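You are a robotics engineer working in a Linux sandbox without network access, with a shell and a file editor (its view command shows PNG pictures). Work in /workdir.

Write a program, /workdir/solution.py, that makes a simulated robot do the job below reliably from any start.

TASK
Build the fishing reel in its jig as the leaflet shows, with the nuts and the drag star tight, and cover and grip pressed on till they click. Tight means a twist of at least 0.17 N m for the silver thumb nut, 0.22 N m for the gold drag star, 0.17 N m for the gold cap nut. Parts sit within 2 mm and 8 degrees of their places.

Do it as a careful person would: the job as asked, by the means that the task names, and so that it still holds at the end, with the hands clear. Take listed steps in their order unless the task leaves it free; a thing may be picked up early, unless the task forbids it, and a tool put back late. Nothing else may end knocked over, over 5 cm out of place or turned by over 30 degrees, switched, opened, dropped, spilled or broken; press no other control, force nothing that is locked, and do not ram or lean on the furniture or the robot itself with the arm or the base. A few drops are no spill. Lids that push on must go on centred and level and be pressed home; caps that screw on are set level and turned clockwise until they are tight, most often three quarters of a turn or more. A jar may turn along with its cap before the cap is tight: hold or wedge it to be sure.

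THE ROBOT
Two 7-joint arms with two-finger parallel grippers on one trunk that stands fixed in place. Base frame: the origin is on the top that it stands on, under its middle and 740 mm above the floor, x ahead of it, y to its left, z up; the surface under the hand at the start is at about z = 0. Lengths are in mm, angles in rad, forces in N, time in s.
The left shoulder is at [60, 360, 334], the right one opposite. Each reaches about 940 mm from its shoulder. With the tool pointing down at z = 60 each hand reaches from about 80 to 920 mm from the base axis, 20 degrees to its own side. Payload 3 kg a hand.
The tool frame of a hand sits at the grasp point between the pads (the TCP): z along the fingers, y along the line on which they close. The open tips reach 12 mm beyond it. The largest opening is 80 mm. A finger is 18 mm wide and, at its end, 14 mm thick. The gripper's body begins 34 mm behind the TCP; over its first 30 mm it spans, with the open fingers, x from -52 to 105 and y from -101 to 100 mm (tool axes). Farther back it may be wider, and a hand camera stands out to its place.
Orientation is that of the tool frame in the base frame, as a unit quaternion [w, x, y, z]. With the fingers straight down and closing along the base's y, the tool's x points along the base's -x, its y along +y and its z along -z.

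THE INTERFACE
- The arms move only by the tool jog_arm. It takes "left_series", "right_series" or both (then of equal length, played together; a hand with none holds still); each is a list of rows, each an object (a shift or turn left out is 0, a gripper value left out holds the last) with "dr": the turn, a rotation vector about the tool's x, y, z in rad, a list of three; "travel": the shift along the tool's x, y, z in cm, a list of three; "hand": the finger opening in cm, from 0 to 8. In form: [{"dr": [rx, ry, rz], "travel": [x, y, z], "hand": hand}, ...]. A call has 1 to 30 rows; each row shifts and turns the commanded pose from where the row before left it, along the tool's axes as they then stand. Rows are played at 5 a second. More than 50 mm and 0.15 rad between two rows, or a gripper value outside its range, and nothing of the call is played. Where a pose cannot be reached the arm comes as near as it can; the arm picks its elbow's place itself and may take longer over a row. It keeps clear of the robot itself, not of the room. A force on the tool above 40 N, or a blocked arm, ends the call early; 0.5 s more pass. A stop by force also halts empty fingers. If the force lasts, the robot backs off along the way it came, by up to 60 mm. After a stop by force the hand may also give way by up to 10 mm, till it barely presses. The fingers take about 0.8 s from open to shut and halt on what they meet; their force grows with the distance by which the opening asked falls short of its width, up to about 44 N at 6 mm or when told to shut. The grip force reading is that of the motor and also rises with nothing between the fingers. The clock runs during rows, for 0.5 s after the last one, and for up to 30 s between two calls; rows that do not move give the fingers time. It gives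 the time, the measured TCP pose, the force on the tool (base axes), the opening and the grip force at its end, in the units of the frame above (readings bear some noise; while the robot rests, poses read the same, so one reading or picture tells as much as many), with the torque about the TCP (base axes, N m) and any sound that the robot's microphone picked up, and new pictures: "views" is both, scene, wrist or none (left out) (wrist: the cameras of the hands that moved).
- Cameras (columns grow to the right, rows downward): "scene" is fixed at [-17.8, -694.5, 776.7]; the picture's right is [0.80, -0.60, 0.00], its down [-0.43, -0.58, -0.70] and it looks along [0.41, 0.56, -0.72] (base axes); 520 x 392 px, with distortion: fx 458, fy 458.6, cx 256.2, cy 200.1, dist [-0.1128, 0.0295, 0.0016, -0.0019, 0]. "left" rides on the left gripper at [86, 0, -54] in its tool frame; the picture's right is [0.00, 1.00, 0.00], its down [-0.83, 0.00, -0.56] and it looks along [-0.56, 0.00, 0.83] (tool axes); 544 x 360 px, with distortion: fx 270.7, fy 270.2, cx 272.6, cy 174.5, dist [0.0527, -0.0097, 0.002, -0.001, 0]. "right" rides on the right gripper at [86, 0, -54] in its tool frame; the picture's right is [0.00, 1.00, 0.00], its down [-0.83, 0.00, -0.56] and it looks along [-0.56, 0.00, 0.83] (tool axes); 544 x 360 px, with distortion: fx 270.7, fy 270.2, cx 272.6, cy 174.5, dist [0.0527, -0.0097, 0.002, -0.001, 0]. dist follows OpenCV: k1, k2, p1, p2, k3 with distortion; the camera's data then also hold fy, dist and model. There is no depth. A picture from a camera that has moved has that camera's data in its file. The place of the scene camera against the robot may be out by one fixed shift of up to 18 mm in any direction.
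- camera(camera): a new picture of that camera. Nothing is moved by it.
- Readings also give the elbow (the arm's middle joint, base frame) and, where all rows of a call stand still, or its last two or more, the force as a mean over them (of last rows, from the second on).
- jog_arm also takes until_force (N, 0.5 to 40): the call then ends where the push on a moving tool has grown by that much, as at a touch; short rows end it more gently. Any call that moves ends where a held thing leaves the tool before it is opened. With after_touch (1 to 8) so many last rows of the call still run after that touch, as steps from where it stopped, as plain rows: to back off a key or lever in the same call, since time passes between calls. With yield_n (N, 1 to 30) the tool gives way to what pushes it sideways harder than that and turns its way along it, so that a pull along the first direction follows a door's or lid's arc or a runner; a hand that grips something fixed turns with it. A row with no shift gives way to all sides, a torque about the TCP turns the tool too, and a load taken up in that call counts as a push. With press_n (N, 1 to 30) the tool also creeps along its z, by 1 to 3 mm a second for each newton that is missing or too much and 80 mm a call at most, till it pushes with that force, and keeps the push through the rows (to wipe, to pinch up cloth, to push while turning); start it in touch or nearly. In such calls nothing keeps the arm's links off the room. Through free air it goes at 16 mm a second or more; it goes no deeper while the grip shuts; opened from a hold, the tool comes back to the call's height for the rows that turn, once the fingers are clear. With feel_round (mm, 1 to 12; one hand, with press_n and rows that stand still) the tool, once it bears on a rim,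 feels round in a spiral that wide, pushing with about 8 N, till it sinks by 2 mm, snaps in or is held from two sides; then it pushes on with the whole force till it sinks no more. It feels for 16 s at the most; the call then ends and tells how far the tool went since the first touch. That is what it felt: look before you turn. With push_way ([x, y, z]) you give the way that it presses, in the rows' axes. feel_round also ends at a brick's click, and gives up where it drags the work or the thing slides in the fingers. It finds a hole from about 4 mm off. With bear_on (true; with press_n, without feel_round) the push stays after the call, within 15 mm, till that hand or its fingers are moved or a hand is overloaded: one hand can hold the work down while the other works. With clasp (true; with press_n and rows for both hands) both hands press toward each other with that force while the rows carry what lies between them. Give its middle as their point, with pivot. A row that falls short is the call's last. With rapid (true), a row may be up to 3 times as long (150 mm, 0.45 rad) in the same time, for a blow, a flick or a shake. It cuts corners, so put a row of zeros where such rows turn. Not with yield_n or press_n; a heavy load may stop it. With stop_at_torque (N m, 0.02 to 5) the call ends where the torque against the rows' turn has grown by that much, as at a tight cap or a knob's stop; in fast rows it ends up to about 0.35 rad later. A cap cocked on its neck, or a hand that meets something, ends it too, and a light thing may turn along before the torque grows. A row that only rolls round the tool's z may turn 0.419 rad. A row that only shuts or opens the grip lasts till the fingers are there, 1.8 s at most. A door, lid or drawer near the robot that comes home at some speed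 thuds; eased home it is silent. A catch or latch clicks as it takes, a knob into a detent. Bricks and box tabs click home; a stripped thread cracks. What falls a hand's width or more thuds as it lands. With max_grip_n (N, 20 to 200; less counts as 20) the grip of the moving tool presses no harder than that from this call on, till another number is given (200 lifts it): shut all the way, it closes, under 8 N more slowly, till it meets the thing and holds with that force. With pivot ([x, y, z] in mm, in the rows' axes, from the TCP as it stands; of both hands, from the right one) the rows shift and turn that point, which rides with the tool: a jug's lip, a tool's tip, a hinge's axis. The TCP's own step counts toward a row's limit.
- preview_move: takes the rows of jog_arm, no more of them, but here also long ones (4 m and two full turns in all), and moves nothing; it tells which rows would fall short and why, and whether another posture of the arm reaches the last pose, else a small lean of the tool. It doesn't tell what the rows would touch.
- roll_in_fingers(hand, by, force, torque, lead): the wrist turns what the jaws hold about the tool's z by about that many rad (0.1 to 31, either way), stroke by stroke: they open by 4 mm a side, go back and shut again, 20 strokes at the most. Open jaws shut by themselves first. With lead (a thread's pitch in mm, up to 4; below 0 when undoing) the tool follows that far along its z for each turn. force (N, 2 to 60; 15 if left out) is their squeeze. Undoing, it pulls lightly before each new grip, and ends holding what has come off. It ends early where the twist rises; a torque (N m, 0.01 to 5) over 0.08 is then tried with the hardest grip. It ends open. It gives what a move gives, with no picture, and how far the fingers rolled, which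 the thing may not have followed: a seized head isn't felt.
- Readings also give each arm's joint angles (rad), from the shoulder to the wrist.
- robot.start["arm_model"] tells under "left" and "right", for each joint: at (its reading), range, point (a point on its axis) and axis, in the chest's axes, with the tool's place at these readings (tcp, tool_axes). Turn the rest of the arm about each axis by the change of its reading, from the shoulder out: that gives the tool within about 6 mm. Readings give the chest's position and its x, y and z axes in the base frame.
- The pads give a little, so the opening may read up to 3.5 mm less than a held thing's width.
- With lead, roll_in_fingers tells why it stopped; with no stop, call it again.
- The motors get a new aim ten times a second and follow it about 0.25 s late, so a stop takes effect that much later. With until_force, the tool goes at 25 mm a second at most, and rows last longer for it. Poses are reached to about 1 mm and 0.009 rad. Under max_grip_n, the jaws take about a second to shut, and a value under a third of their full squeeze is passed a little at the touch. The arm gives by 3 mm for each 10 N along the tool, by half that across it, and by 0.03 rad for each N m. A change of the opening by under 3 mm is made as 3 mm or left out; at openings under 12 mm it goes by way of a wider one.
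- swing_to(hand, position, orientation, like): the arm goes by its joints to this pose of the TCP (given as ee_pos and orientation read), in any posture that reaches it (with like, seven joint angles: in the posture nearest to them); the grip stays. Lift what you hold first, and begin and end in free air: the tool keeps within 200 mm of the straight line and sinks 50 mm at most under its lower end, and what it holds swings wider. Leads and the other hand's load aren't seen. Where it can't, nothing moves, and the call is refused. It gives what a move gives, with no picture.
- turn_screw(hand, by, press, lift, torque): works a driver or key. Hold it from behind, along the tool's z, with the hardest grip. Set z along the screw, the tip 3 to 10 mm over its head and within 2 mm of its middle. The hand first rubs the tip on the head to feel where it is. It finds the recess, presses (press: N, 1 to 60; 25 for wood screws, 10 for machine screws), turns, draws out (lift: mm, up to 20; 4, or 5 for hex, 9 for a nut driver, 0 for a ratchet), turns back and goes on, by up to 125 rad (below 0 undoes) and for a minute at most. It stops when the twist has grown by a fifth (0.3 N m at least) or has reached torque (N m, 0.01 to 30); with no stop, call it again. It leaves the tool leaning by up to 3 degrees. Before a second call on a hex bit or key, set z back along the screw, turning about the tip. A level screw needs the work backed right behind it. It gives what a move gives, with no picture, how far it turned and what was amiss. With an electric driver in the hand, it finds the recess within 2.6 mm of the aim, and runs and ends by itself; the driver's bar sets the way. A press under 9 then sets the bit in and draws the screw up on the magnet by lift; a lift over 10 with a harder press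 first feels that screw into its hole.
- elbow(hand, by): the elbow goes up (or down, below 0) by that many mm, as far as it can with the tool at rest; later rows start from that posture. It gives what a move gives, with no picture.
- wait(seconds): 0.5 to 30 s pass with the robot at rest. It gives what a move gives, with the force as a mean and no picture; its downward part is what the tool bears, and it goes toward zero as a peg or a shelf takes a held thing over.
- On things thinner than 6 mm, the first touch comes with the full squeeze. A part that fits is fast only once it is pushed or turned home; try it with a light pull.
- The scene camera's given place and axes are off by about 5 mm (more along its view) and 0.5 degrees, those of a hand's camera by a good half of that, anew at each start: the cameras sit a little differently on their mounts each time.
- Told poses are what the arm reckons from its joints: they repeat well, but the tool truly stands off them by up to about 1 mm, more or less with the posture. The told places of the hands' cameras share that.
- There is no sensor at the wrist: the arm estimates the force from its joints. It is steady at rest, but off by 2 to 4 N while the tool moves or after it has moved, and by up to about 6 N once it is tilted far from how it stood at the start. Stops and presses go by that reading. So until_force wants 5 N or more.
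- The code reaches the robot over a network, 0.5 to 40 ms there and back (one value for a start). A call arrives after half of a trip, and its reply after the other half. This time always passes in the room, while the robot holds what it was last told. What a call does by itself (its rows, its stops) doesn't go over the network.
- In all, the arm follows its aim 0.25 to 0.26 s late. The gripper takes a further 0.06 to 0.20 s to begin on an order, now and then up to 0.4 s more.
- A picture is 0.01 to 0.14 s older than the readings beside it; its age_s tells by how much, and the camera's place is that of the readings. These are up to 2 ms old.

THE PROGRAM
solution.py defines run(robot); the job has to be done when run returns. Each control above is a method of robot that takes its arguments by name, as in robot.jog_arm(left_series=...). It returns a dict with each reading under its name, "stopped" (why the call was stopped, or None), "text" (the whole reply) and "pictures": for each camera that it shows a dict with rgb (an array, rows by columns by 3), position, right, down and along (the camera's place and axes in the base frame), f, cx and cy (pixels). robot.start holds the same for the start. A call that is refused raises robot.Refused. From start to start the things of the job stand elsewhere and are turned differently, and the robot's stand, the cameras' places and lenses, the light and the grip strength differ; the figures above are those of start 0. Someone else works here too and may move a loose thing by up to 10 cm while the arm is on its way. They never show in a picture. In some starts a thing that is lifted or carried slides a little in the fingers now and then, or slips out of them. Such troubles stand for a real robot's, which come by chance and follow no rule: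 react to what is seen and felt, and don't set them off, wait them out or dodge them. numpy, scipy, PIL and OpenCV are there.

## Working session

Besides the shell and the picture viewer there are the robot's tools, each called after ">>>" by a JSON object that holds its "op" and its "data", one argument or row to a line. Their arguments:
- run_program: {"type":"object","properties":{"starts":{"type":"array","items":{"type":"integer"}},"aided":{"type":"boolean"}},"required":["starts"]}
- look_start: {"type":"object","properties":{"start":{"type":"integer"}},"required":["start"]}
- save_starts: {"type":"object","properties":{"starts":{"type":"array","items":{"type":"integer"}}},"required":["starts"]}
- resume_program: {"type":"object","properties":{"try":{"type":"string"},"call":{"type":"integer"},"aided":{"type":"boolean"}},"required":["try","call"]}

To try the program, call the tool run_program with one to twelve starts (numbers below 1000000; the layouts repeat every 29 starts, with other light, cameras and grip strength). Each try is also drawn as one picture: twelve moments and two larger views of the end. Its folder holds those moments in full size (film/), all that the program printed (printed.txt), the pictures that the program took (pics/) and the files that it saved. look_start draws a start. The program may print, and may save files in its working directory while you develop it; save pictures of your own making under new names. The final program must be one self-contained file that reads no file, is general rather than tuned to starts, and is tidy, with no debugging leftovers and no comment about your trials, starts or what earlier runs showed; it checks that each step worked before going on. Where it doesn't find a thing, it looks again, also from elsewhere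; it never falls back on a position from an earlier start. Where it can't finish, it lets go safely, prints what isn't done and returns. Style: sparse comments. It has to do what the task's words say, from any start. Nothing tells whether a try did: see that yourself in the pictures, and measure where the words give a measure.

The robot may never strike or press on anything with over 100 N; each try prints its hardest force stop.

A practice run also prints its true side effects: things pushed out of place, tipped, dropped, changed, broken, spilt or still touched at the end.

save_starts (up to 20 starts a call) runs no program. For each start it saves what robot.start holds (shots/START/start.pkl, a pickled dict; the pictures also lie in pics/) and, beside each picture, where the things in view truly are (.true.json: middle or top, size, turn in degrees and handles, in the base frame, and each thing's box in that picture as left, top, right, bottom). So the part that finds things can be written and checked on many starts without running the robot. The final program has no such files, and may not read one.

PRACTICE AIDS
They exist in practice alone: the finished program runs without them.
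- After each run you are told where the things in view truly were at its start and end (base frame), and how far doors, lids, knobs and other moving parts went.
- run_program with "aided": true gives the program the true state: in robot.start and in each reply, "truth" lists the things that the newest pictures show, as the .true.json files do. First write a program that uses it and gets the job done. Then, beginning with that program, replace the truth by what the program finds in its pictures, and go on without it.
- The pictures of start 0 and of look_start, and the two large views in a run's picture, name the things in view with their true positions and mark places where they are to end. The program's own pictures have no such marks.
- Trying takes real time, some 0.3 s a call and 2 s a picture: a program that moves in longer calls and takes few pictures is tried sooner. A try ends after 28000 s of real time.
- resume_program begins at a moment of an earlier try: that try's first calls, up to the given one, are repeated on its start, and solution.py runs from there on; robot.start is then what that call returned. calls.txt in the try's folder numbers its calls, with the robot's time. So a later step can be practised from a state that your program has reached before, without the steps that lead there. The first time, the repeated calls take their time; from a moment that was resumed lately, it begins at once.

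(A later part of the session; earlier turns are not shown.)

```bash
cd /workdir/dev; cat arm.py match.py find.py
```

```text
CLUTTER, GENTLE, FIRM = 110.0, 20, 200


class Trouble(Exception):
    """A step did not go as planned."""


class Arm:
    def __init__(self, robot, readings, hand, room):
        self.robot, self.readings, self.hand, self.room = robot, readings, hand, room
        self.side = 1 if hand == "left" else -1
        self.chain = Chain(readings["arm_model"][hand], np.array(readings["chest position"]), readings["chest axes"])
        self.aim = self.tool
        self.mount, self.white = np.eye(4), white_of(readings["pictures"][hand])
        room.trunk.append(Thing("arm base", pose(self.chain.point[0] * [1, 1, 0])))
        self.other = self.load = self.load_pose = self.load_seen = self.load_gap = None
        rests = [pose([x, y * self.side, z], DOWN) for x, y, z in ((320, 360, 660), (390, 330, 380), (330, 40, 380))]
        self.rests = self.chain.solve(np.array(rests), swivel=0.0)[0]
        self.home = self.rests[0]

    def read(self, name):
        return np.array(self.readings[f"{self.hand}_{name}"])

    @property
    def tool(self):
        return pose(self.read("ee_pos"), Rotation.from_quat(self.read("orientation"), scalar_first=True).as_matrix())

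    @property
    def joints(self):
        return self.read("joint angles")

    @property
    def gap(self):
        return float(self.read("finger_gap"))

    @property
    def parked(self):
        return np.abs(self.joints - self.home).max() < 0.15

    def call(self, name, **arguments):
        try:
            reply = getattr(self.robot, name)(**arguments)
        except self.robot.Refused as refusal:
            raise Trouble(f"{name} was refused: {refusal}") from None
        self.readings.update(reply)
        return reply

    def look(self):
        picture = self.call("camera", camera=self.hand)["pictures"][self.hand]
        view = View(picture, self.hand, self.tool, self.gap, self.mount, self.white)
        clouds = [apply(self.tool, cloud) for cloud in finger_clouds(self.gap)] + [apply(self.other.tool, BODY_CORNERS)]
        for arm, count in ((self, 13), (self.other, 19)):
            _, balls, radii = link_balls(arm.chain, arm.joints)
            clouds += [ball + radius * OUTLOOKS[::5] for ball, radius in zip(balls[0, 1:count], radii[1:])]
        for cloud in clouds:
            view.cover(view.bare, cloud, 3)
        return view

    def path(self, goals, step, twist):
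        poses = [self.aim]
        for goal in goals:
            at = poses[-1]
            shift, rot = goal[:3, 3] - at[:3, 3], rotvec(at[:3, :3].T @ goal[:3, :3])
            n = int(max(1, np.ceil(np.linalg.norm(shift) / step - 0.01), np.ceil(np.linalg.norm(rot) / twist)))
            share = np.arange(1, n + 1)[:, None] / n
            poses += list(pose(at[:3, 3] + share * shift, at[:3, :3] @ turn(share * rot)))
        return np.array(poses)

    def jog(self, *goals, step=30.0, twist=0.14, rest=0, **options):
        """Straight moves through the goals; the reply tells whether they were stopped."""
        poses = self.path(goals, step, twist)
        frames = poses @ pose(options.get("pivot", (0, 0, 0)))
        rows = [{"dr": rotvec(move[:3, :3]).tolist(), "travel": (move[:3, 3] / 10).tolist()} for move in inv(frames[:-1]) @ frames[1:]]
        rows += [{"travel": [0, 0, 0]}] * rest
        for i in range(0, len(rows), 30):
            reply = self.call("jog_arm", **{f"{self.hand}_series": rows[i:i + 30]}, **options)
            if reply["stopped"]:
                poses = self.path(goals, 0.2, 0.003)
                poses = poses[[np.linalg.norm((poses - self.tool)[:, :3] * [60, 60, 60, 1], axis=(1, 2)).argmin()]]
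                break
        self.aim = poses[-1]
        if "measured" in (reply["stopped"] or "") or "press_n" in options or np.linalg.norm((self.aim - self.tool)[:3, 3]) > 15:
            self.aim = self.tool
        self.mind_load()
        return reply

    def move(self, *goals, **options):
        reply = self.jog(*goals, **options)
        if reply["stopped"] or np.linalg.norm(self.tool[:3, 3] - goals[-1][:3, 3]) > 4:
            raise Trouble(f"the {self.hand} arm did not get through: {reply['stopped'] or 'out of reach'}")

    def grip(self, gap, force=GENTLE):
        self.call("jog_arm", **{f"{self.hand}_series": [{"hand": float(np.clip(gap, 0, 80)) / 10}]}, max_grip_n=force)

    def mind_load(self):
        if self.load and self.gap < self.load_gap - 2:
            raise Trouble(f"the {self.load.kind} slipped out")

    def link_room(self, q, beside):
        """Distance of the arm from the walls, the tall things, itself and the other arm."""
        tools, balls, radii = link_balls(self.chain, q)
        moving, size = balls[:, 6:], radii[6:]
        room = [(np.minimum(self.room.wall_distance(moving), moving[..., 2] - 10) - size).min(1) - 5]
        tall = self.room.points([self.load])
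        tall = tall[tall[:, 2] > 40]
        room.append((cKDTree(tall).query(moving, distance_upper_bound=150)[0] - size).min(1))
        own = np.linalg.norm(balls[:, 13:, None] - balls[:, None, :7], axis=3) - radii[13:, None] - radii[:7]
        room.append(own.min((1, 2)))
        reach = hand_distance(into_tools(tools, balls[:, :15]), self.gap) - radii[:15]
        room.append(np.minimum(reach[:, :11].min(1), reach[:, 11:].min(1) + 12))
        far_tool, far, far_radii = link_balls(self.other.chain, beside)
        far = np.vstack([far[0], apply(far_tool[0], np.array([[0, -65, -70], [0, 65, -70], [85, 0, -65], [0, 0, -20]]))])
        far_radii = np.r_[far_radii, 58, 58, 32, 55]
        room.append((np.linalg.norm(moving[:, :, None] - far, axis=3) - size[:, None] - far_radii).min((1, 2)) - 10)
        room.append((hand_distance(into_tools(tools, far), self.gap) - far_radii).min(1) - 10)
        return np.min(room, 0)

    def postures(self, goals, swivels=(0.0, 0.6, -0.6, 1.2, -1.2)):
        """A posture for each tool pose, and its cost (infinite where there is none)."""
        best, cost = np.zeros((len(goals), 7)), np.full(len(goals), np.inf)
        for swivel in swivels:
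            todo = np.flatnonzero(cost > 0.3 + abs(swivel) / 2)
            if not len(todo):
                break
            q, slack = self.chain.solve(goals[todo], swivel=swivel)
            room = self.link_room(q, self.other.home)
            new = abs(swivel) / 2 + 6 * np.maximum(0, 0.25 - slack) + np.maximum(0, 25 - room) / 12
            new += np.maximum(0, 300 - np.linalg.norm((goals[todo, :3, 3] - self.chain.point[0])[:, :2], axis=1)) / 50
            new[(slack < 0.04) | (room < 2)] = np.inf
            better = new < cost[todo]
            best[todo[better]], cost[todo[better]] = q[better], new[better]
        return best, cost

    def free_room(self, q, beside):
        tools = self.chain.forward(q)[0]
        points = self.room.points([self.load])
        room = np.minimum(np.minimum(*self.room.hand_room(tools, self.gap, points)), self.link_room(q, beside) + 8)
        if self.load:
            held = from_tools(tools @ self.load_pose, self.load.shape.shell[::3])
            room = np.minimum(room, cKDTree(points).query(held, distance_upper_bound=30)[0].min(1) - 2)
            room = np.minimum(room, np.minimum(held[..., 2] - self.room.floor(held, 3), self.room.wall_distance(held)).min(1))
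        return room

    def route(self, goal):
        """Postures between which the arm can swing clear of everything, ending with the goal."""
        nodes = [self.joints, goal, *self.rests]
        for q in nodes[:2]:
            tool = self.chain.forward(q)[0][0]
            out = unit((tool[:3, 3] - self.chain.point[0]) * [1, 1, 0])
            lifted = [shifted(tool, up * Z + far * out) for up, far in product((50, 130, 230), (-50, 0, 60, 140))]
            lifted += [shifted(tool, -back * tool[:3, 2]) for back in (50, 130)]
            found, slack = self.chain.solve(np.array(lifted), q, rounds=25)
            nodes += list(found[slack > 0.03])
        nodes = np.array(nodes)
        room = self.free_room(nodes, self.other.joints)
        keep = (room > 12) | (np.arange(len(nodes)) < 2)
        nodes, need = nodes[keep], np.minimum(room[keep] - 1.5, 15)
        tools = self.chain.forward(nodes)[0]
        lowest = from_tools(tools @ self.load_pose, self.load.shape.corners)[..., 2].min(1) if self.load else np.inf
        depth = np.clip(CLUTTER - np.minimum(tools[:, 2, 3] - 15, lowest), 0, 30)
        across = np.linalg.norm(tools[:, None, :2, 3] - tools[:, :2, 3], axis=2)
        length, checked = np.linalg.norm(nodes[:, None] - nodes, axis=2) + 0.6 + across * (depth[:, None] + depth) / 2500, set()
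        while True:
            total, before = dijkstra(length, indices=0, return_predecessors=True)
            if np.isinf(total[1]):
                raise Trouble(f"the {self.hand} arm has no free way")
            path = [1]
            while path[0]:
                path.insert(0, before[path[0]])
            for a, b in set(zip(path, path[1:])) - checked:
                tools = self.chain.forward(nodes[[a, b]])[0]
                n = int(4 + np.linalg.norm(tools[0, :3, 3] - tools[1, :3, 3]) / 12 + np.abs(nodes[a] - nodes[b]).max() * 10)
                ends = np.minimum(np.arange(n)[:, None] * [1, -1] + [0, n - 1], 8) * 1.5 + need[[a, b]]
                between = self.free_room(np.linspace(nodes[a], nodes[b], n), self.other.joints)
                if (between < np.minimum(ends.min(1) - 1.5, 15)).any():
                    length[a, b] = length[b, a] = 0
                    break
                checked.add((a, b))
            else:
                return nodes[path[1:]]

    def travel(self, q, tool=None):
        stops = []
        for node in self.route(q):
            last = stops[-1] if stops else self.joints
            n = int(np.ceil(np.abs(node - last)[:6].max() / 0.9 + 1e-6))
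            stops += list(np.linspace(last, node, n + 1)[1:])
        for stop in stops:
            self.swing(self.chain.forward(stop)[0][0] if tool is None or stop is not stops[-1] else tool, stop)

    def swing(self, goal, q):
        reply = self.call("swing_to", hand=self.hand, position=goal[:3, 3].tolist(), like=q.tolist(),
                          orientation=Rotation.from_matrix(goal[:3, :3]).as_quat(scalar_first=True).tolist())
        self.aim = self.tool if reply["stopped"] else goal
        if reply["stopped"]:
            raise Trouble(f"the {self.hand} arm was stopped: {reply['stopped']}")
        self.mind_load()

    def park(self):
        if not self.parked:
            self.travel(self.home)
RANDOM = np.random.default_rng(1)


def match(shape, places, view):
    """For each place: the evidence that the picture gives, the most it could give, and how much is in free view."""
    local, n = (inv(view.frame) @ places).astype(np.float32), shape.detail
    rot, shift = local[:, :3, :3], local[:, None, :3, 3]
    eyes = -(shift @ rot)[:, 0] - shape.middle
    outlooks, which = np.unique((eyes @ OUTLOOKS.T).argmax(1), return_inverse=True)
    rows = np.array([shape.sketch(o) for o in outlooks])[which]
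    points = rows[..., :3] @ rot.mT + shift
    tip, way = points[:, n:], rows[:, n:, 3:6] @ rot.mT
    way = way[..., :2] * tip[..., 2:] - tip[..., :2] * way[..., 2:]
    slant = np.round(np.arctan2(way[..., 0], -way[..., 1]) * (8 / np.pi)).astype(int) % 8
    aside = (rows[:, :n, 3:6] @ places[:, 2, :3, None].astype(np.float32))[..., 0] < 0.55
    layer = np.hstack([2 * rows[:, :n, 6].astype(int) + aside, 12 + slant])
    row, column = view.cells(view.pixels(points))
    weight = rows[..., 7] * view.free[row, column]
    best = np.where(layer == 2 * SILVER + 1, 0.3, 1)
    return (weight * view.evidence[row, column, layer]).sum(1) / 100, (weight * best).sum(1), weight.sum(1) / rows[..., 7].sum(1)


def tally(shape, places, views):
    total, middles = np.zeros((3, len(places))), from_tools(places, shape.middle[None])[:, 0]
    for view in views:
        near, batch = np.flatnonzero(view.frames(middles, shape.radius)), 50000 // shape.detail
        for i in range(0, len(near), batch):
            total[:, near[i:i + batch]] += match(shape, places[near[i:i + batch]], view)
    return total


def gain(shape, places, views):
    evidence, _, shown = tally(shape, places, views)
    return evidence / (shown + 0.7)


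def jolted(places, centre, spread, count):
    """Random neighbours of each place, turned about its own centre."""
    places = np.repeat(places, count, 0)
    noise = RANDOM.normal(size=(len(places), 6)) * spread * RANDOM.uniform(0.2, 1.3, (len(places), 1))
    centres = places[:, :3, :3] @ centre + places[:, :3, 3]
    places[:, :3, :3] = turn(noise[:, 3:]) @ places[:, :3, :3]
    places[:, :3, 3] = centres + noise[:, :3] - places[:, :3, :3] @ centre
    return places


def climb(score, places, centre, spread, rounds=9, keep=8):
    """The best place that a narrowing random search finds near the given ones, and its score."""
    scores = score(places)
    for scale in np.geomspace(1, 0.12, rounds):
        best = np.argsort(-scores)[:keep]
        fresh = jolted(places[best], centre, scale * np.array(spread), 100 // len(best))
        places, scores = np.vstack([places[best], fresh]), np.r_[scores[best], score(fresh)]
    return places[scores.argmax()], scores.max()


def edge_terms(shape, place, view, reach):
    """The model's edge points in view, their offsets to the picture's edges, weights, and pixels per mm of shift."""
    index = shape.seen_edges(apply(inv(place), view.eye))[0]
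    index = index[view.shows(apply(place, shape.point[index]))]
    points = apply(place, shape.point[index])
    if not len(index):
        return points, np.zeros(0), np.zeros(0), points, np.zeros(0)
    pixels = view.project(points)
    slopes = np.stack([view.project(points + 0.01 * axis) - pixels for axis in (X, Y, Z)], 1) / 0.01
    along = (shape.tangent[index] @ place[:3, :3].T)[:, None] @ slopes
    normals = unit(along[:, 0])[:, ::-1] * [1, -1]
    offsets, strength = view.edge_offsets(pixels, normals, reach)
    span = np.minimum(shape.length[index] * np.linalg.norm(along[:, 0], axis=1) / 2, 1)
    weights = span * strength / (strength + 0.12) / (1 + (offsets / (0.25 * reach + 0.1)) ** 2)
    return points, offsets, weights, (slopes @ normals[..., None])[..., 0], span


def refine(shape, place, views, spread, reaches=(4, 3, 2, 1.5, 1.5), slack=0.3, mount_spread=None, axes=None):
    """Fit the model's edges to the pictures; each picture may be off by the slack, and the camera's mount may move."""
    slack, spread = np.broadcast_to(slack, len(views)), np.array(spread, float)
    free = np.r_[spread, np.zeros(6) if mount_spread is None else mount_spread, np.repeat(slack, 3)]
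    stiffness, moved = 1 / np.maximum(free, 1e-6) ** 2, np.zeros(len(free))
    for reach in reaches:
        normal, pull = np.diag(stiffness), -stiffness * moved
        frame = pose(apply(place, shape.middle)) if axes is None else axes
        for k, view in enumerate(views):
            own = slice(12 + 3 * k, 15 + 3 * k)
            points, offsets, weights, slope, _ = edge_terms(shape, shifted(place, moved[own]), view, reach)
            jac = np.zeros((len(points), len(free)))
            jac[:, own] = slope
            jac[:, :3], jac[:, 3:6] = (v @ frame[:3, :3] for v in (slope, np.cross(points - frame[:3, 3], slope)))
            jac[:, 6:9], jac[:, 9:12] = (-v @ view.frame[:3, :3] for v in (slope, np.cross(points - view.eye, slope)))
            normal += jac.T @ (jac * weights[:, None])
            pull += jac.T @ (weights * offsets)
        step = np.linalg.solve(normal, pull)
        moved += step
        place = frame @ pose(step[:3], turn(step[3:6])) @ inv(frame) @ place
        if mount_spread is not None:
            views[0].mount[:] = views[0].mount @ pose(step[6:9], turn(step[9:12]))
    return place
FLAT = np.array([1, 1, 0, 0, 0, 0.01])


def total(shape, places, views):
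    return tally(shape, places, views)[0]


def find_fixture(kind, xs, ys, yaws, views, stance=np.eye(4)):
    shape, grid = shape_of(kind), lattice(xs, ys, deg(yaws)).reshape(-1, 3)
    places = pose(grid * [1, 1, 0]) @ spin(grid[:, 2]) @ stance
    place, _ = climb(lambda p: total(shape, p, views), places, np.zeros(3), 10 * FLAT, 14)
    return Thing(kind, refine(shape, place, views, 8 * FLAT, (8, 8, 6, 6, 4, 3, 2, 1.5), 0.7))


def find_mat(views, centre):
    """The corners of the mat: walls stand at its far and left sides."""
    reach, corners = np.arange(0, 900, 3), np.zeros((2, 2))
    for corner, axis, sign, across in ((1, 0, 1, 450), (1, 1, 1, 150), (0, 1, -1, 150)):
        cells = lattice(sign * reach, np.arange(-across, across, 10), [0])[:, :, 0][..., [axis, 1 - axis, 2]] + centre
        other = sum(view.evidence[view.cells(view.project(cells))][..., 2 * OTHER + 1] * 1.0 * view.shows(cells) for view in views)
        corners[corner, axis] = centre[axis] + sign * reach[np.cumsum(other.sum(1)).argmin()]
    return corners


def quality(thing, views):
    """How well the pictures bear the thing out, and in how many of them it shows."""
    evidence, most, shown = tally(thing.shape, thing.pose[None], views)[:, 0]
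    return evidence / max(most, 1), shown


def convincing(part, views):
    faint = part.kind == "black washer" or part.kind == "pillar" and abs(part.pose[2, 2]) > 0.8
    fit, shown = quality(part, views)
    return fit > (0.15 if faint else 0.4) and shown > 0.4


def sharpness(shape, place, views):
    """How closely the model's edges lie on those of the pictures."""
    terms = [edge_terms(shape, place, view, 1.5) for view in views]
    return sum(t[2].sum() for t in terms) / max(sum(t[4].sum() for t in terms), 1)


def calibrate(jig, views):
    """Fit the jig and the place of one hand's camera to each other."""
    mount, fits = views[0].mount, []

    def for_mounts(mounts):
        return sum(match(jig.shape, view.frame @ inv(view.told @ mounts) @ place, view)[0] for view in views)

    for quarter in range(4):
        place, mount[:] = jig.pose @ spin(quarter * np.pi / 2), np.eye(4)
        for size in (1, 0.5):
            place = climb(lambda p: total(jig.shape, p, views), place[None], np.zeros(3), 3 * size * FLAT, 6)[0]
            mount[:] = climb(for_mounts, mount[None].copy(), np.zeros(3), size * np.array([2, 2, 3, 0.004, 0.004, 0.004]), 6)[0]
        place = refine(jig.shape, place, views, 3 * FLAT, (4, 3, 3, 2, 2, 1.5, 1.5, 1.5), 0.3, (3, 3, 5, 0.01, 0.01, 0.01))
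        fits.append((sharpness(jig.shape, place, views), place, mount.copy()))
    fit, jig.pose, mount[:] = max(fits, key=lambda f: f[0])
    return fit


def guesses(shape, usual, views, room, count):
    """Random resting places that put a point of the body on a pixel of its material."""
    downs = shape.rests[RANDOM.integers(len(shape.rests), size=count)]
    downs[:count // 2] = usual
    stood = unit(np.cross(downs, -Z) + 1e-6 * X) * np.arccos(-downs[:, 2:])
    leans = RANDOM.normal(size=(count, 3)) * [0.25, 0.25, 0] * RANDOM.integers(2, size=(count, 1))
    rots = turn(leans) @ turn(RANDOM.uniform(0, 7, (count, 1)) * Z) @ turn(stood)
    picks = RANDOM.integers(len(shape.skin), size=(count, 24))
    picks = picks[np.arange(count), np.minimum(shape.skin_normal[picks] @ rots[:, 2, :, None], 0.6).argmax(1)[:, 0]]
    spots, lowest = (rots @ shape.skin[picks, :, None])[..., 0], (rots[:, 2] @ shape.corners.T).min(1)
    places = []
    for material in np.unique(shape.skin_material):
        found = [np.argwhere((view.evidence[..., 2 * material] > 20) & (view.free > 0)) for view in views]
        owner, pixels = np.repeat(np.arange(len(views)), [len(f) for f in found]), np.vstack(found)[:, ::-1]
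        ours = np.flatnonzero(shape.skin_material[picks] == material)
        drawn = RANDOM.integers(max(len(pixels), 1), size=len(ours))
        for k in np.unique(owner[drawn] if len(pixels) else []):
            which, eye, rays = ours[owner[drawn] == k], views[k].eye, views[k].rays(pixels[drawn[owner[drawn] == k]])
            height = points = spots[which, 2] - lowest[which]
            for _ in range(2):
                points = eye + rays * ((height - eye[2]) / np.minimum(rays[:, 2], -0.1))[:, None]
                height = spots[which, 2] - lowest[which] + room.floor(points) + RANDOM.exponential(2, len(which))
            places.append(pose(points - spots[which], rots[which])[room.on_bench(points)])
    return np.vstack(places + [np.zeros((0, 4, 4))])


def merit(kind, places, views, room):
    """The pictures' evidence for each place, less a share where the body would float, sink or lean."""
    shape = shape_of(kind)
    corners = from_tools(places, shape.corners[::max(1, len(shape.corners) // 30)])
    gap = (corners[..., 2] - room.floor(corners, -3)).min(1)
    lean = np.arccos(np.clip((-places[:, 2, :3] @ np.vstack([shape.rests, -Z]).T).max(1), -1, 1))
    doubt = 0.03 * np.maximum(-gap - 1, 0) + 0.01 * np.maximum(gap - 1, 0) + lean * shape.high[2] / 250
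    doubt += 0.02 * np.minimum(tilt_of(places), 1.5) + ~room.on_bench(corners).all(1)
    evidence, most, shown = tally(shape, places, views)
    return (evidence - doubt * most) / (shown + 0.7)


def settle(part, views, room, slack=0.4):
    """Fit a loose part's edges; one that has nothing to lean on, or all but rests on a face, is set square."""
    shape = part.shape
    part.pose = refine(shape, part.pose, views, (2, 2, 2, 0.15, 0.15, 0.15), slack=slack)
    down = max(np.vstack([shape.rests, -Z]), key=lambda d: -part.pose[2, :3] @ d)
    square = Thing(part.kind, pose(part.middle, align(part.pose[:3, :3] @ down, -Z)) @ pose(-part.middle) @ part.pose)
    floor = room.plain_floor(square, part)
    lean = np.arccos(np.clip(-part.pose[2, :3] @ down, -1, 1))
    if np.abs(down).max() > 0.999 and lean < (0.05 if floor is None else 0.3):
        if floor is not None:
            square.pose[2, 3] += floor - apply(square.pose, shape.corners)[:, 2].min()
        part.pose = refine(shape, square.pose, views, (1, 1, 1 if floor is None else 0.2, 0, 0, 0.1), (3, 2, 1.5, 1.5), slack)
    part.score = merit(part.kind, part.pose[None], views, room)[0] * (0.3 + sharpness(shape, part.pose, views))
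    return part


def seated(kind, views, room, near):
    """Parts that stand on their pegs on the boards: there is no doubt what they are."""
    found = []
    for seat in room.seats(kind):
        part = Thing(kind, pose(seat))
        if near is None or np.linalg.norm(part.middle - near) < 30:
            part.pose = climb(lambda p: total(part.shape, p, views), part.pose[None], np.zeros(3), 1.5 * FLAT, 5)[0]
            if quality(part, views)[0] > 0.1:
                found.append(settle(part, views, room))
                part.score += 1000
    return found


def candidates(kind, views, room, number, near):
    shape, found = shape_of(kind), seated(kind, views, room, near)
    places = guesses(shape, usual_down(kind), views, room, 4000)
    middles = from_tools(places, shape.middle[None])[:, 0]
    scores = merit(kind, places, views, room)
    if near is not None:
        scores[np.linalg.norm(middles - near, axis=1) > 15 + shape.radius / 2] = -np.inf
    for _ in range(number):
        if not (scores > 0).any():
            break
        close = np.linalg.norm(middles - middles[scores.argmax()], axis=1) < max(16, 0.7 * shape.radius)
        own = [view for view in views if view.frames(middles[scores.argmax()], shape.radius)]
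        spread, fits = np.repeat([2 + shape.radius / 12, 0.25], 3), []
        for group in (close & (tilt_of(places) < 0.8), close & (tilt_of(places) >= 0.8)):
            if group.any():
                fits.append(climb(lambda p: merit(kind, p, own, room), places[group], shape.middle, spread, 12))
        found += [settle(Thing(kind, place), own, room) for place, score in fits if score > 0.7 * max(f[1] for f in fits)]
        scores[close] = -np.inf
    return [part for part in found if not any(part.meets(t) for t in (room.leaflet, *room.trunk, *room.parts))
            and convincing(part, views)]


def find_parts(kinds, views, room, near=None):
    """The likeliest place for each of these parts, among what the pictures show and nothing known explains."""
    for view in views:
        view.screen(room.things())
        outside = np.ones_like(view.free)
        view.cover(outside, lattice(*(room.mat + [[0, 15], [0, 0]]).T, [0, 25]).reshape(-1, 3), 0)
        view.free[outside > 0] = 0
    found = [thing for kind in set(kinds) for thing in candidates(kind, views, room, 2 if kind in LARGE else 6, near)]
    found, sites = sorted(found, key=lambda t: -t.score), []
    table = np.zeros((len(kinds), len(found) + len(kinds)))
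    picks = {}
    for thing in found:
        site = next((i for i, other in enumerate(sites) if thing.meets(other)), len(sites))
        sites += [thing] * (site == len(sites))
        for row in np.flatnonzero(np.array(kinds) == thing.kind):
            if thing.score > table[row, site]:
                table[row, site], picks[row, site] = thing.score, thing
    return [picks[pair] for pair in zip(*linear_sum_assignment(-table)) if pair in picks]
```

```bash
cd /workdir/dev; cat scout.py plan.py bench.py
```

```text
class Scout:
    """Chooses where the hand cameras look from."""

    def __init__(self, arms, room):
        self.arms, self.room = arms, room

    def sees(self, arm, q, tools, points, screens):
        """For each tool pose, which points its camera has in free view."""
        eyes = from_tools(tools, CAMERA[None])
        p = into_tools(tools, points) - CAMERA
        depth = p @ CAMERA_AXIS
        down = p @ np.cross(CAMERA_AXIS, Y)
        seen = (np.abs(p[..., 1]) < 0.9 * depth) & (down > -0.58 * depth) & (down < 0.24 * depth)
        _, own, radii = link_balls(arm.chain, q)
        far = link_balls(arm.other.chain, arm.other.home)[1][0]
        ways = unit(points - eyes)
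        for ball, radius in [*zip(own[:, :11].swapaxes(0, 1), radii), *zip(far[:6], radii)]:
            to_ball = ball.reshape(-1, 1, 3) - eyes
            along = np.clip((to_ball * ways).sum(2), 0, np.linalg.norm(points - eyes, axis=2))
            seen &= np.linalg.norm(to_ball - along[..., None] * ways, axis=2) > radius
        for thing in screens:
            back = inv(thing.pose)
            for row, eye in zip(seen, eyes):
                row[row] = ~thing.shape.hides(apply(back, points[row]), apply(back, eye[0]))
        return seen

    def stances(self, arm, tools, swivels):
        """Those of the tool poses that the arm can take, with postures and costs."""
        q, cost = arm.postures(tools, swivels)
        ok = np.isfinite(cost)
        if ok.any():
            ok[ok] = arm.free_room(q[ok], arm.other.home) > 12
        return tools[ok], q[ok], cost[ok], ok

    def bench_cells(self):
        cells = np.array(list(product(range(35, 630, 30), range(-570, 700, 30), [10.0])))
        keep = (self.room.wall_distance(cells) > 10) & (np.linalg.norm(cells[:, :2], axis=1) > 65)
        for arm in self.arms:
            keep &= np.linalg.norm((cells - arm.chain.point[0])[:, :2], axis=1) > 105
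        beside = apply(inv(self.room.leaflet.pose), cells)
        return cells[keep & self.room.on_bench(cells) & ((beside[:, 0] < -5) | (np.abs(beside[:, 2]) > 215))]

    def survey(self, times=2, offset=0.0):
        """Pictures that show each spot of the bench so many times."""
        cells, options, seen = self.bench_cells(), [], []
        for arm in self.arms:
            targets = product(np.arange(120, 560, 85) + offset, arm.side * (np.arange(-40, 560, 85) + offset), [0])
            tools = np.vstack([view_poses(t, [310], [3, 22], range(0, 360, 45)) for t in np.array(list(targets))])
            tools, q, cost, _ = self.stances(arm, tools, (0.0,))
            ways = from_tools(tools, CAMERA[None]) - cells
            clear = self.sees(arm, q, tools, cells, [self.room.leaflet, *self.room.trunk])
            seen.append(clear & (np.linalg.norm(ways, axis=2) < 430))
            options += zip([arm] * len(q), tools, q, cost)
        seen, costs = np.vstack(seen), np.array([o[3] for o in options])
        eyes = np.array([apply(o[1], CAMERA) for o in options])
        wanted, chosen = np.full(len(cells), times), []
        while True:
            gain = seen @ np.maximum(wanted, 0) ** 0.5 / (1 + costs / 3)
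            best = gain.argmax()
            if gain[best] < 1.5:
                break
            chosen.append(options[best])
            wanted -= seen[best]
            seen[np.linalg.norm(eyes - eyes[best], axis=1) < 70] &= ~seen[best]
        views = []
        while chosen:
            arm, tool, q, _ = chosen.pop(int(np.argmin([np.linalg.norm(o[2] - o[0].joints) + 9 * o[0].side for o in chosen])))
            views += self.look_from(arm, tool, q)
        return views

    def look_from(self, arm, tool, q):
        try:
            arm.other.park()
            arm.travel(q, tool)
        except Trouble:
            return []
        return [arm.look()]

    def look_at(self, target, distance=150, earlier=(), slope=15, arms=None, without=()):
        """A close picture of the target, from another side than the earlier ones."""
        target, options = np.array(target, float), []
        distances, slopes = distance + np.array([0, 40, 90, 170]), np.clip(slope + np.array([0, -14, 14]), 0, 55)
        tools = view_poses(target, distances, slopes, range(0, 360, 30))
        price = np.array([0.7 * i + 0.3 * (j > 0) for i, j, _ in product(range(4), range(3), range(12))])
        ways = unit(from_tools(tools, CAMERA[None])[:, 0] - target)
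        for view in earlier:
            price += 6 * np.maximum(0, deg(45) - np.arccos(np.clip(ways @ unit(view.eye - target), -1, 1)))
        rim = target + np.vstack([12 * np.eye(3), -12 * np.eye(3)[:2]])
        screens = [t for t in self.room.things(without) if np.linalg.norm(t.middle - target) < 120 + t.shape.radius]
        for arm in arms or self.arms:
            free, q, cost, ok = self.stances(arm, tools, (0.0, 0.7, -0.7))
            if len(q):
                hidden = 1 - self.sees(arm, q, free, rim, screens).mean(1)
                cost += price[ok] + 6 * hidden + 0.15 * np.linalg.norm(q - arm.joints, axis=1)
                options += [(c + 0.4 * (not arm.other.parked), arm, t, p) for c, t, p in zip(cost, free, q)]
        for _, arm, tool, q in sorted(options, key=lambda o: o[0])[:4]:
            for view in self.look_from(arm, tool, q):
                return [view]
        return []
Plan = namedtuple("Plan", "cost arm width gap pick pick_joints goal place_joints drop hold")
RISES = np.array([0, 3, 6, 10, 14, 18, 23, 28, 34, 41, 50, 62, 76, 92, 110.0])
HOVER, STROKE = 45.0, deg(72)


@cache
def holds_of(kind, site, lean):
    """The site's frames, and the ways to set the leaning pads on it: cost, tool pose, and the frames that allow it."""
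    frames = pose([*site.at, 0]) @ spin(deg(site.azimuths))
    offsets = lattice(np.arange(-9, 10, 3), [0], np.arange(site.low - 10, site.high + 13, 1.5)).reshape(-1, 3)
    tools = pose(offsets, turn(Y * deg(lean)) @ DOWN)
    line = into_tools(tools, np.arange(site.low + 0.25, site.high, 0.5)[:, None] * Z)
    touch = (np.abs(line[..., 0]) < 7.5) & (np.abs(line[..., 2] - 2) < 9.6)
    share = np.minimum(touch.sum(1) / 2 / min(site.high - site.low, 15), 1)
    middle = (line * touch[..., None]).sum(1) / np.maximum(touch.sum(1), 1)[:, None]
    costs = site.cost + 3 * (1 - share) + 0.08 * np.abs(middle[:, 0]) + 0.04 * np.abs(middle[:, 2] - 2)
    holds = []
    for i in sorted(np.flatnonzero(share > 0.4), key=lambda i: costs[i]):
        fits = hand_distance(into_tools(frames @ tools[i], shape_of(kind).shell), site.width + 4).min(1) > 1.4
        holds += [(costs[i], tools[i], fits)] * bool(fits.any())
    return frames, holds


def downs_of(part):
    """Ways for a part to rest: as usual, else on its side."""
    return usual_down(part.kind), *[d for d in part.shape.rests if abs(d @ usual_down(part.kind)) < 0.5][:1]


def squeeze_cost(room, over):
    return np.where((room > 0.8) & (over > 0.3), 0.5 * np.maximum(0, 4 - room) ** 1.5 + np.maximum(0, 2 - over), np.inf)


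class Planner:
    """Finds an arm and a hold with which a part can be both picked up and set down."""

    def __init__(self, arms, room):
        self.arms, self.room = arms, room

    def reach(self, arm, tools, rise, roll=0.0):
        """Postures for the tool poses from which the arm can rise and roll on, and their costs."""
        flat = tools.reshape(-1, 4, 4)
        q, cost = np.zeros((len(flat), 7)), np.full(len(flat), np.inf)
        stretch = np.linalg.norm(flat[:, :3, 3] - arm.chain.point[0], axis=1)
        ok = (flat[:, 2, 2] < -0.4) & (stretch < 900)
        if ok.any():
            q[ok], cost[ok] = arm.postures(flat[ok])
        cost += np.maximum(0, stretch - 600) / 200
        for goals in (shifted(flat, Z * rise), flat @ spin(roll))[:1 + bool(roll)]:
            ok = np.isfinite(cost)
            if ok.any():
                there, slack = arm.chain.solve(goals[ok], q[ok], rounds=16)
                fine = (slack > 0.05) & (arm.link_room(there, arm.other.home) > 2)
                cost[ok] += np.where(fine, 4 * np.maximum(0, 0.25 - slack), np.inf)
        return q.reshape(*tools.shape[:-2], 7), cost.reshape(tools.shape[:-2])

    def swept(self, tools, gap, points, rises):
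        """The cost of each tool pose at each rise, for a hand that comes straight down to it."""
        room, over = self.room.hand_room(shifted(tools[:, None], rises[:, None] * Z).reshape(-1, 4, 4), gap, points, 6.0)
        room = np.minimum.accumulate(room.reshape(len(tools), -1)[:, ::-1], 1)[:, ::-1]
        return squeeze_cost(room, over.reshape(room.shape))

    def pick_costs(self, tools, width, part, others):
        gaps = np.minimum(width + np.array([14, 7]), 80)
        costs = [self.swept(tools, gap, np.vstack([others, part.points]), np.array([0, 12, 27, HOVER]))[:, 0] for gap in gaps]
        shut = self.swept(tools, width, others, np.zeros(1))[:, 0]
        return np.min(costs, 0) + shut / 2, gaps[np.argmin(costs, 0)]

    def place_costs(self, tools, width, others, drop, roll, limit=np.inf):
        gap, costs = min(width + 6, 80), np.full((len(tools), len(RISES)), np.inf)
        ok = self.swept(tools, gap, others, RISES[RISES <= drop][-1:])[:, 0] < limit
        if ok.any():
            costs[ok] = self.swept(tools[ok], gap, others, RISES) + np.where(RISES <= drop, 0.06 * RISES, np.inf)
            for angle in np.linspace(0, roll, 4)[1:] if roll else ():
                costs[ok, 0] = np.maximum(costs[ok, 0], self.swept(tools[ok] @ spin(angle), gap, others, RISES[:1])[:, 0])
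        return costs.min(1), RISES[costs.argmin(1)]

    def plan(self, part, goals, lean=0, drop=0, rise=HOVER, roll=0.0, limit=np.inf):
        """The best way to bring the part to one of the goals, or None."""
        starts, best = part.pose @ twins(part.kind), None
        others = self.room.points([part])
        ends = [others[cKDTree(places[:, :3, 3]).query(others)[0] < 260] for places in (starts, goals)]
        leans = [0] if roll else (-8, *range(-180, 180, 15))
        for price, site, slant in sorted((site.cost + abs(slant - lean) / 20, site, slant) for site in SITES[part.kind] for slant in leans):
            frames = pose([*site.at, 0]) @ spin(deg(site.azimuths))
            sides = [places[:, None] @ frames for places in (starts, goals)]
            rough = [side @ pose(Z * site.high, turn(Y * deg(slant)) @ DOWN) for side in sides]
            if price >= limit or not ((rough[0][..., 2, 2] < -0.4).any(0) & (rough[1][..., 2, 2] < -0.4).any(0)).any():
                continue
            joints, picks = map(np.array, zip(*(self.reach(arm, rough[0], HOVER) for arm in self.arms)))
            if np.isinf(picks).all():
                continue
            later, places = map(np.array, zip(*(self.reach(arm, rough[1], rise, roll) for arm in self.arms)))
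            for cost, hold, fits in holds_of(part.kind, site, slant)[1]:
                cost += price - site.cost
                if roll and hold[0, 3]:
                    continue
                up, down = picks + np.where(fits, 0, np.inf), places.copy()
                gap, fall = np.zeros(up.shape[1:]), np.zeros(down.shape[1:])
                least = (cost + down + up.min(1, keepdims=True)).min(0)
                use = least < limit
                down[:, ~use] = np.inf
                if use.any():
                    extra, fall[use] = self.place_costs(sides[1][use] @ hold, site.width, ends[1], drop, roll, limit - least[use])
                    down[:, use] += extra
                use = (cost + up + down.min(1, keepdims=True) < limit).any(0)
                if not use.any():
                    continue
                extra, gap[use] = self.pick_costs(sides[0][use] @ hold, site.width, part, ends[0])
                up[:, use] += extra
                up[:, ~use] = np.inf
                totals = cost + up.min(1) + down.min(1)
                a, f = np.unravel_index(totals.argmin(), totals.shape)
                if totals[a, f] < limit:
                    s, g = up[a, :, f].argmin(), down[a, :, f].argmin()
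                    best = Plan(totals[a, f], self.arms[a], site.width, gap[s, f], sides[0][s, f] @ hold, joints[a][s, f],
                                goals[g], later[a][g, f], fall[g, f], frames[f] @ hold)
                    limit = best.cost - 0.15
        return best

    def spots(self, part, count=3):
        """Level free places in good reach of both arms."""
        cells = lattice(np.arange(150, 520, 15), self.room.jig.pose[1, 3] + np.arange(-360, 361, 15), [0]).reshape(-1, 3)
        size = np.linalg.norm(part.shape.high[:2] - part.shape.middle[:2]) + 6
        cells[:, 2] = self.room.floor(cells, size)
        points = self.room.points([part])
        free = cKDTree(points[points[:, 2] < 110, :2]).query(cells[:, :2])[0] - size
        reach = np.array([np.linalg.norm((cells - arm.chain.point[0])[:, :2], axis=1) for arm in self.arms])
        worth = np.minimum(free, 60) - 0.3 * np.maximum(0, 350 - reach.min(0)) - 0.05 * np.maximum(0, reach.max(0) - 550)
        worth[(cells[:, 2] != self.room.floor(cells, -size)) | (cells[:, 2] > 10) | (free < 10)] = -np.inf
        spots = []
        while len(spots) < count and np.isfinite(worth).any():
            spots.append(cells[worth.argmax()])
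            worth[np.linalg.norm(cells - spots[-1], axis=1) < 90] = -np.inf
        return np.array(spots)

    def rest_goals(self, part, down):
        rots = spin(deg(np.arange(0, 360, 30))) @ pose(rot=align(down, -Z))
        lift = Z * (part.shape.corners @ down).max() - rots[:, :3, :3] @ part.shape.middle * [1, 1, 0]
        goals = shifted(rots, self.spots(part)[:, None] + lift).reshape(-1, 4, 4)
        return goals if abs(down[2]) > 0.9 or part.kind in SPINS else (goals[:, None] @ twins(part.kind, 2)).reshape(-1, 4, 4)

    def put_down(self, arm):
        """A free place for what the arm holds, and the posture for it."""
        part, others = arm.load, self.room.points()
        for down in (*downs_of(part), max(part.shape.rests, key=lambda d: -(arm.tool @ arm.load_pose)[2, :3] @ d)):
            goals = self.rest_goals(part, down)
            tools = goals @ inv(arm.load_pose)
            q, cost = self.reach(arm, tools, HOVER)
            ok = np.isfinite(cost)
            if ok.any():
                cost[ok] += self.place_costs(tools[ok], arm.gap, others, 3, 0)[0] + 0.1 * np.linalg.norm(q[ok] - arm.joints, axis=1)
            if np.isfinite(cost).any():
                return goals[cost.argmin()], q[cost.argmin()]
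        raise Trouble(f"there is no place to put the {part.kind} down")
class Bench:
    """Keeps track of where things are."""

    def __init__(self, arms, room):
        self.arms, self.room, self.scout = arms, room, Scout(arms, room)
        self.missing = LARGE + SMALL

    def overview(self, shift):
        views = []
        for arm in self.arms:
            for x, y, headings in ((310, 230, [0, 20, -20]), (430, 300, [90, -90, 180])):
                tools = view_poses(np.array([x + shift, arm.side * (y + shift), 0.0]), [480, 430], [10, 0], headings)
                for tool, q in list(zip(*self.scout.stances(arm, tools, (0.0,))[:2]))[:1]:
                    views += self.scout.look_from(arm, tool, q)
        return views

    def find_fixtures(self, views):
        room, (x, y) = self.room, self.room.jig.pose[:2, 3]
        for view in views:
            view.screen([room.jig, *room.trunk])
        room.boards = [find_fixture(kind, x + np.arange(-90, 220, 15), y + side * np.arange(180, 400, 15), (-10, 0, 10), views)
                       for kind, side in (("left board", 1), ("right board", -1))]
        room.leaflet = find_fixture("leaflet", x + np.arange(100, 330, 15), y + np.arange(-200, 200, 15), (-8, 0, 8), views,
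                                    pose(rot=turn(X * np.pi / 2)))
        for view in views:
            view.screen([room.jig, room.leaflet, *room.trunk])
        room.mat = find_mat(views, room.jig.pose[:3, 3])

    def learn(self):
        room, views = self.room, []
        for arm in self.arms:
            arm.jog(shifted(arm.tool, Z * max(0, 400 - arm.tool[2, 3])))
        for arm in sorted(self.arms, key=lambda a: a.side * a.tool[1, 3]):
            arm.park()
        for shift in (0, -50, 50):
            views += self.overview(shift)
            room.jig = find_fixture("jig", range(150, 480, 12), range(-250, 350, 12), (0, 30, 60), views)
            if quality(room.jig, views)[0] > 0.45:
                break
        else:
            raise Trouble("the jig is not to be seen")
        self.find_fixtures(views)
        for arm in self.arms:
            close = []
            for distance, slope in [(190, 35), (190, 35), (180, 10), (260, 45), (190, 35), (230, 25), (200, 45), (200, 20)]:
                close += self.scout.look_at(room.jig.pose[:3, 3] + 60 * Z, distance, close, slope, [arm], [room.jig])
                if len(close) >= 5 and calibrate(room.jig, close) > 0.3:
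                    break
            else:
                raise Trouble("the jig does not look as it should")
        self.find_fixtures(views)
        self.search()

    def claim(self, views):
        """Look for the missing parts in these pictures."""
        for _ in range(3 if views else 0):
            for kinds in [[kind] for kind in LARGE if kind in self.missing] + [[kind for kind in self.missing if kind in SMALL]]:
                for part in find_parts(kinds, views, self.room) if kinds else ():
                    self.room.parts.append(part)
                    self.missing.remove(part.kind)

    def search(self, near=None):
        if near is not None:
            views = []
            for _ in range(3):
                views += self.scout.look_at([*near[:2], 10], 300, views, 20)
            self.claim(views)
        for offset in (0, 40, 20):
            if self.missing:
                self.claim(self.scout.survey(offset=offset))

    def lose(self, part):
        self.room.parts.remove(part)
        self.missing.append(part.kind)

    def shown(self, thing, views):
        for view in views:
            view.screen(self.room.things([thing]), thing)
        return quality(thing, views)

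    def review(self, views, target=None):
        """Search anew for any part that these pictures show to be gone."""
        for part in list(self.room.parts):
            fit, shown = self.shown(part, views)
            if part is not target and shown > 0.7 and fit < 0.05:
                self.lose(part)
                self.search(part.middle)
                raise Trouble(f"the {part.kind} was moved")

    def inspect(self, part):
        """Find the part afresh in close pictures, and return them."""
        views = []
        for slope in (40, 15, 40)[:2 + (self.room.plain_floor(part, part) is None or tilt_of(part.pose) > 0.1)]:
            views += self.scout.look_at(part.middle, 150 + part.shape.radius, views, slope, without=[part])
        self.lose(part)
        for found in find_parts([part.kind], views, self.room, part.middle) if views else ():
            self.shown(found, views)
            part.pose = settle(found, views, self.room).pose
            self.missing.remove(part.kind)
            self.room.parts.append(part)
            self.review(views, part)
            return views
        self.search(part.middle)
        raise Trouble(f"the {part.kind} was not where it had been seen")

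    def stereo(self, arm, tool, q, target, without=()):
        """Two pictures of the target with the hand turned alike: one from aside, then one from the tool pose."""
        shifts = lattice(range(-75, 76, 25), range(-75, 76, 25), [10, 40, 80, 120]).reshape(-1, 3)
        tools = shifted(tool, np.vstack([np.zeros(3), shifts]))
        joints, slack = arm.chain.solve(tools, q, rounds=20)
        ways = unit(from_tools(tools, CAMERA[None])[:, 0] - target)
        rim = target + np.vstack([14 * np.eye(3), -14 * np.eye(3)[:2]])
        screens = [t for t in self.room.things(without) if np.linalg.norm(t.middle - target) < 120 + t.shape.radius]
        worth = np.minimum(np.arccos(np.clip(ways @ ways[0], -1, 1)), 0.55) + 0.3 * ways[:, 2]
        worth += self.scout.sees(arm, joints, tools, rim, screens).mean(1) - np.linalg.norm(tools[:, :3, 3] - target, axis=1) / 600
        worth[(slack < 0.05) | (arm.free_room(joints, arm.other.home) < 18)] = -np.inf
        views = self.scout.look_from(arm, tools[worth.argmax()], joints[worth.argmax()]) if worth.max() > -np.inf else []
        arm.other.park()
        arm.travel(joints[0], tool)
        return views + [arm.look()]
```

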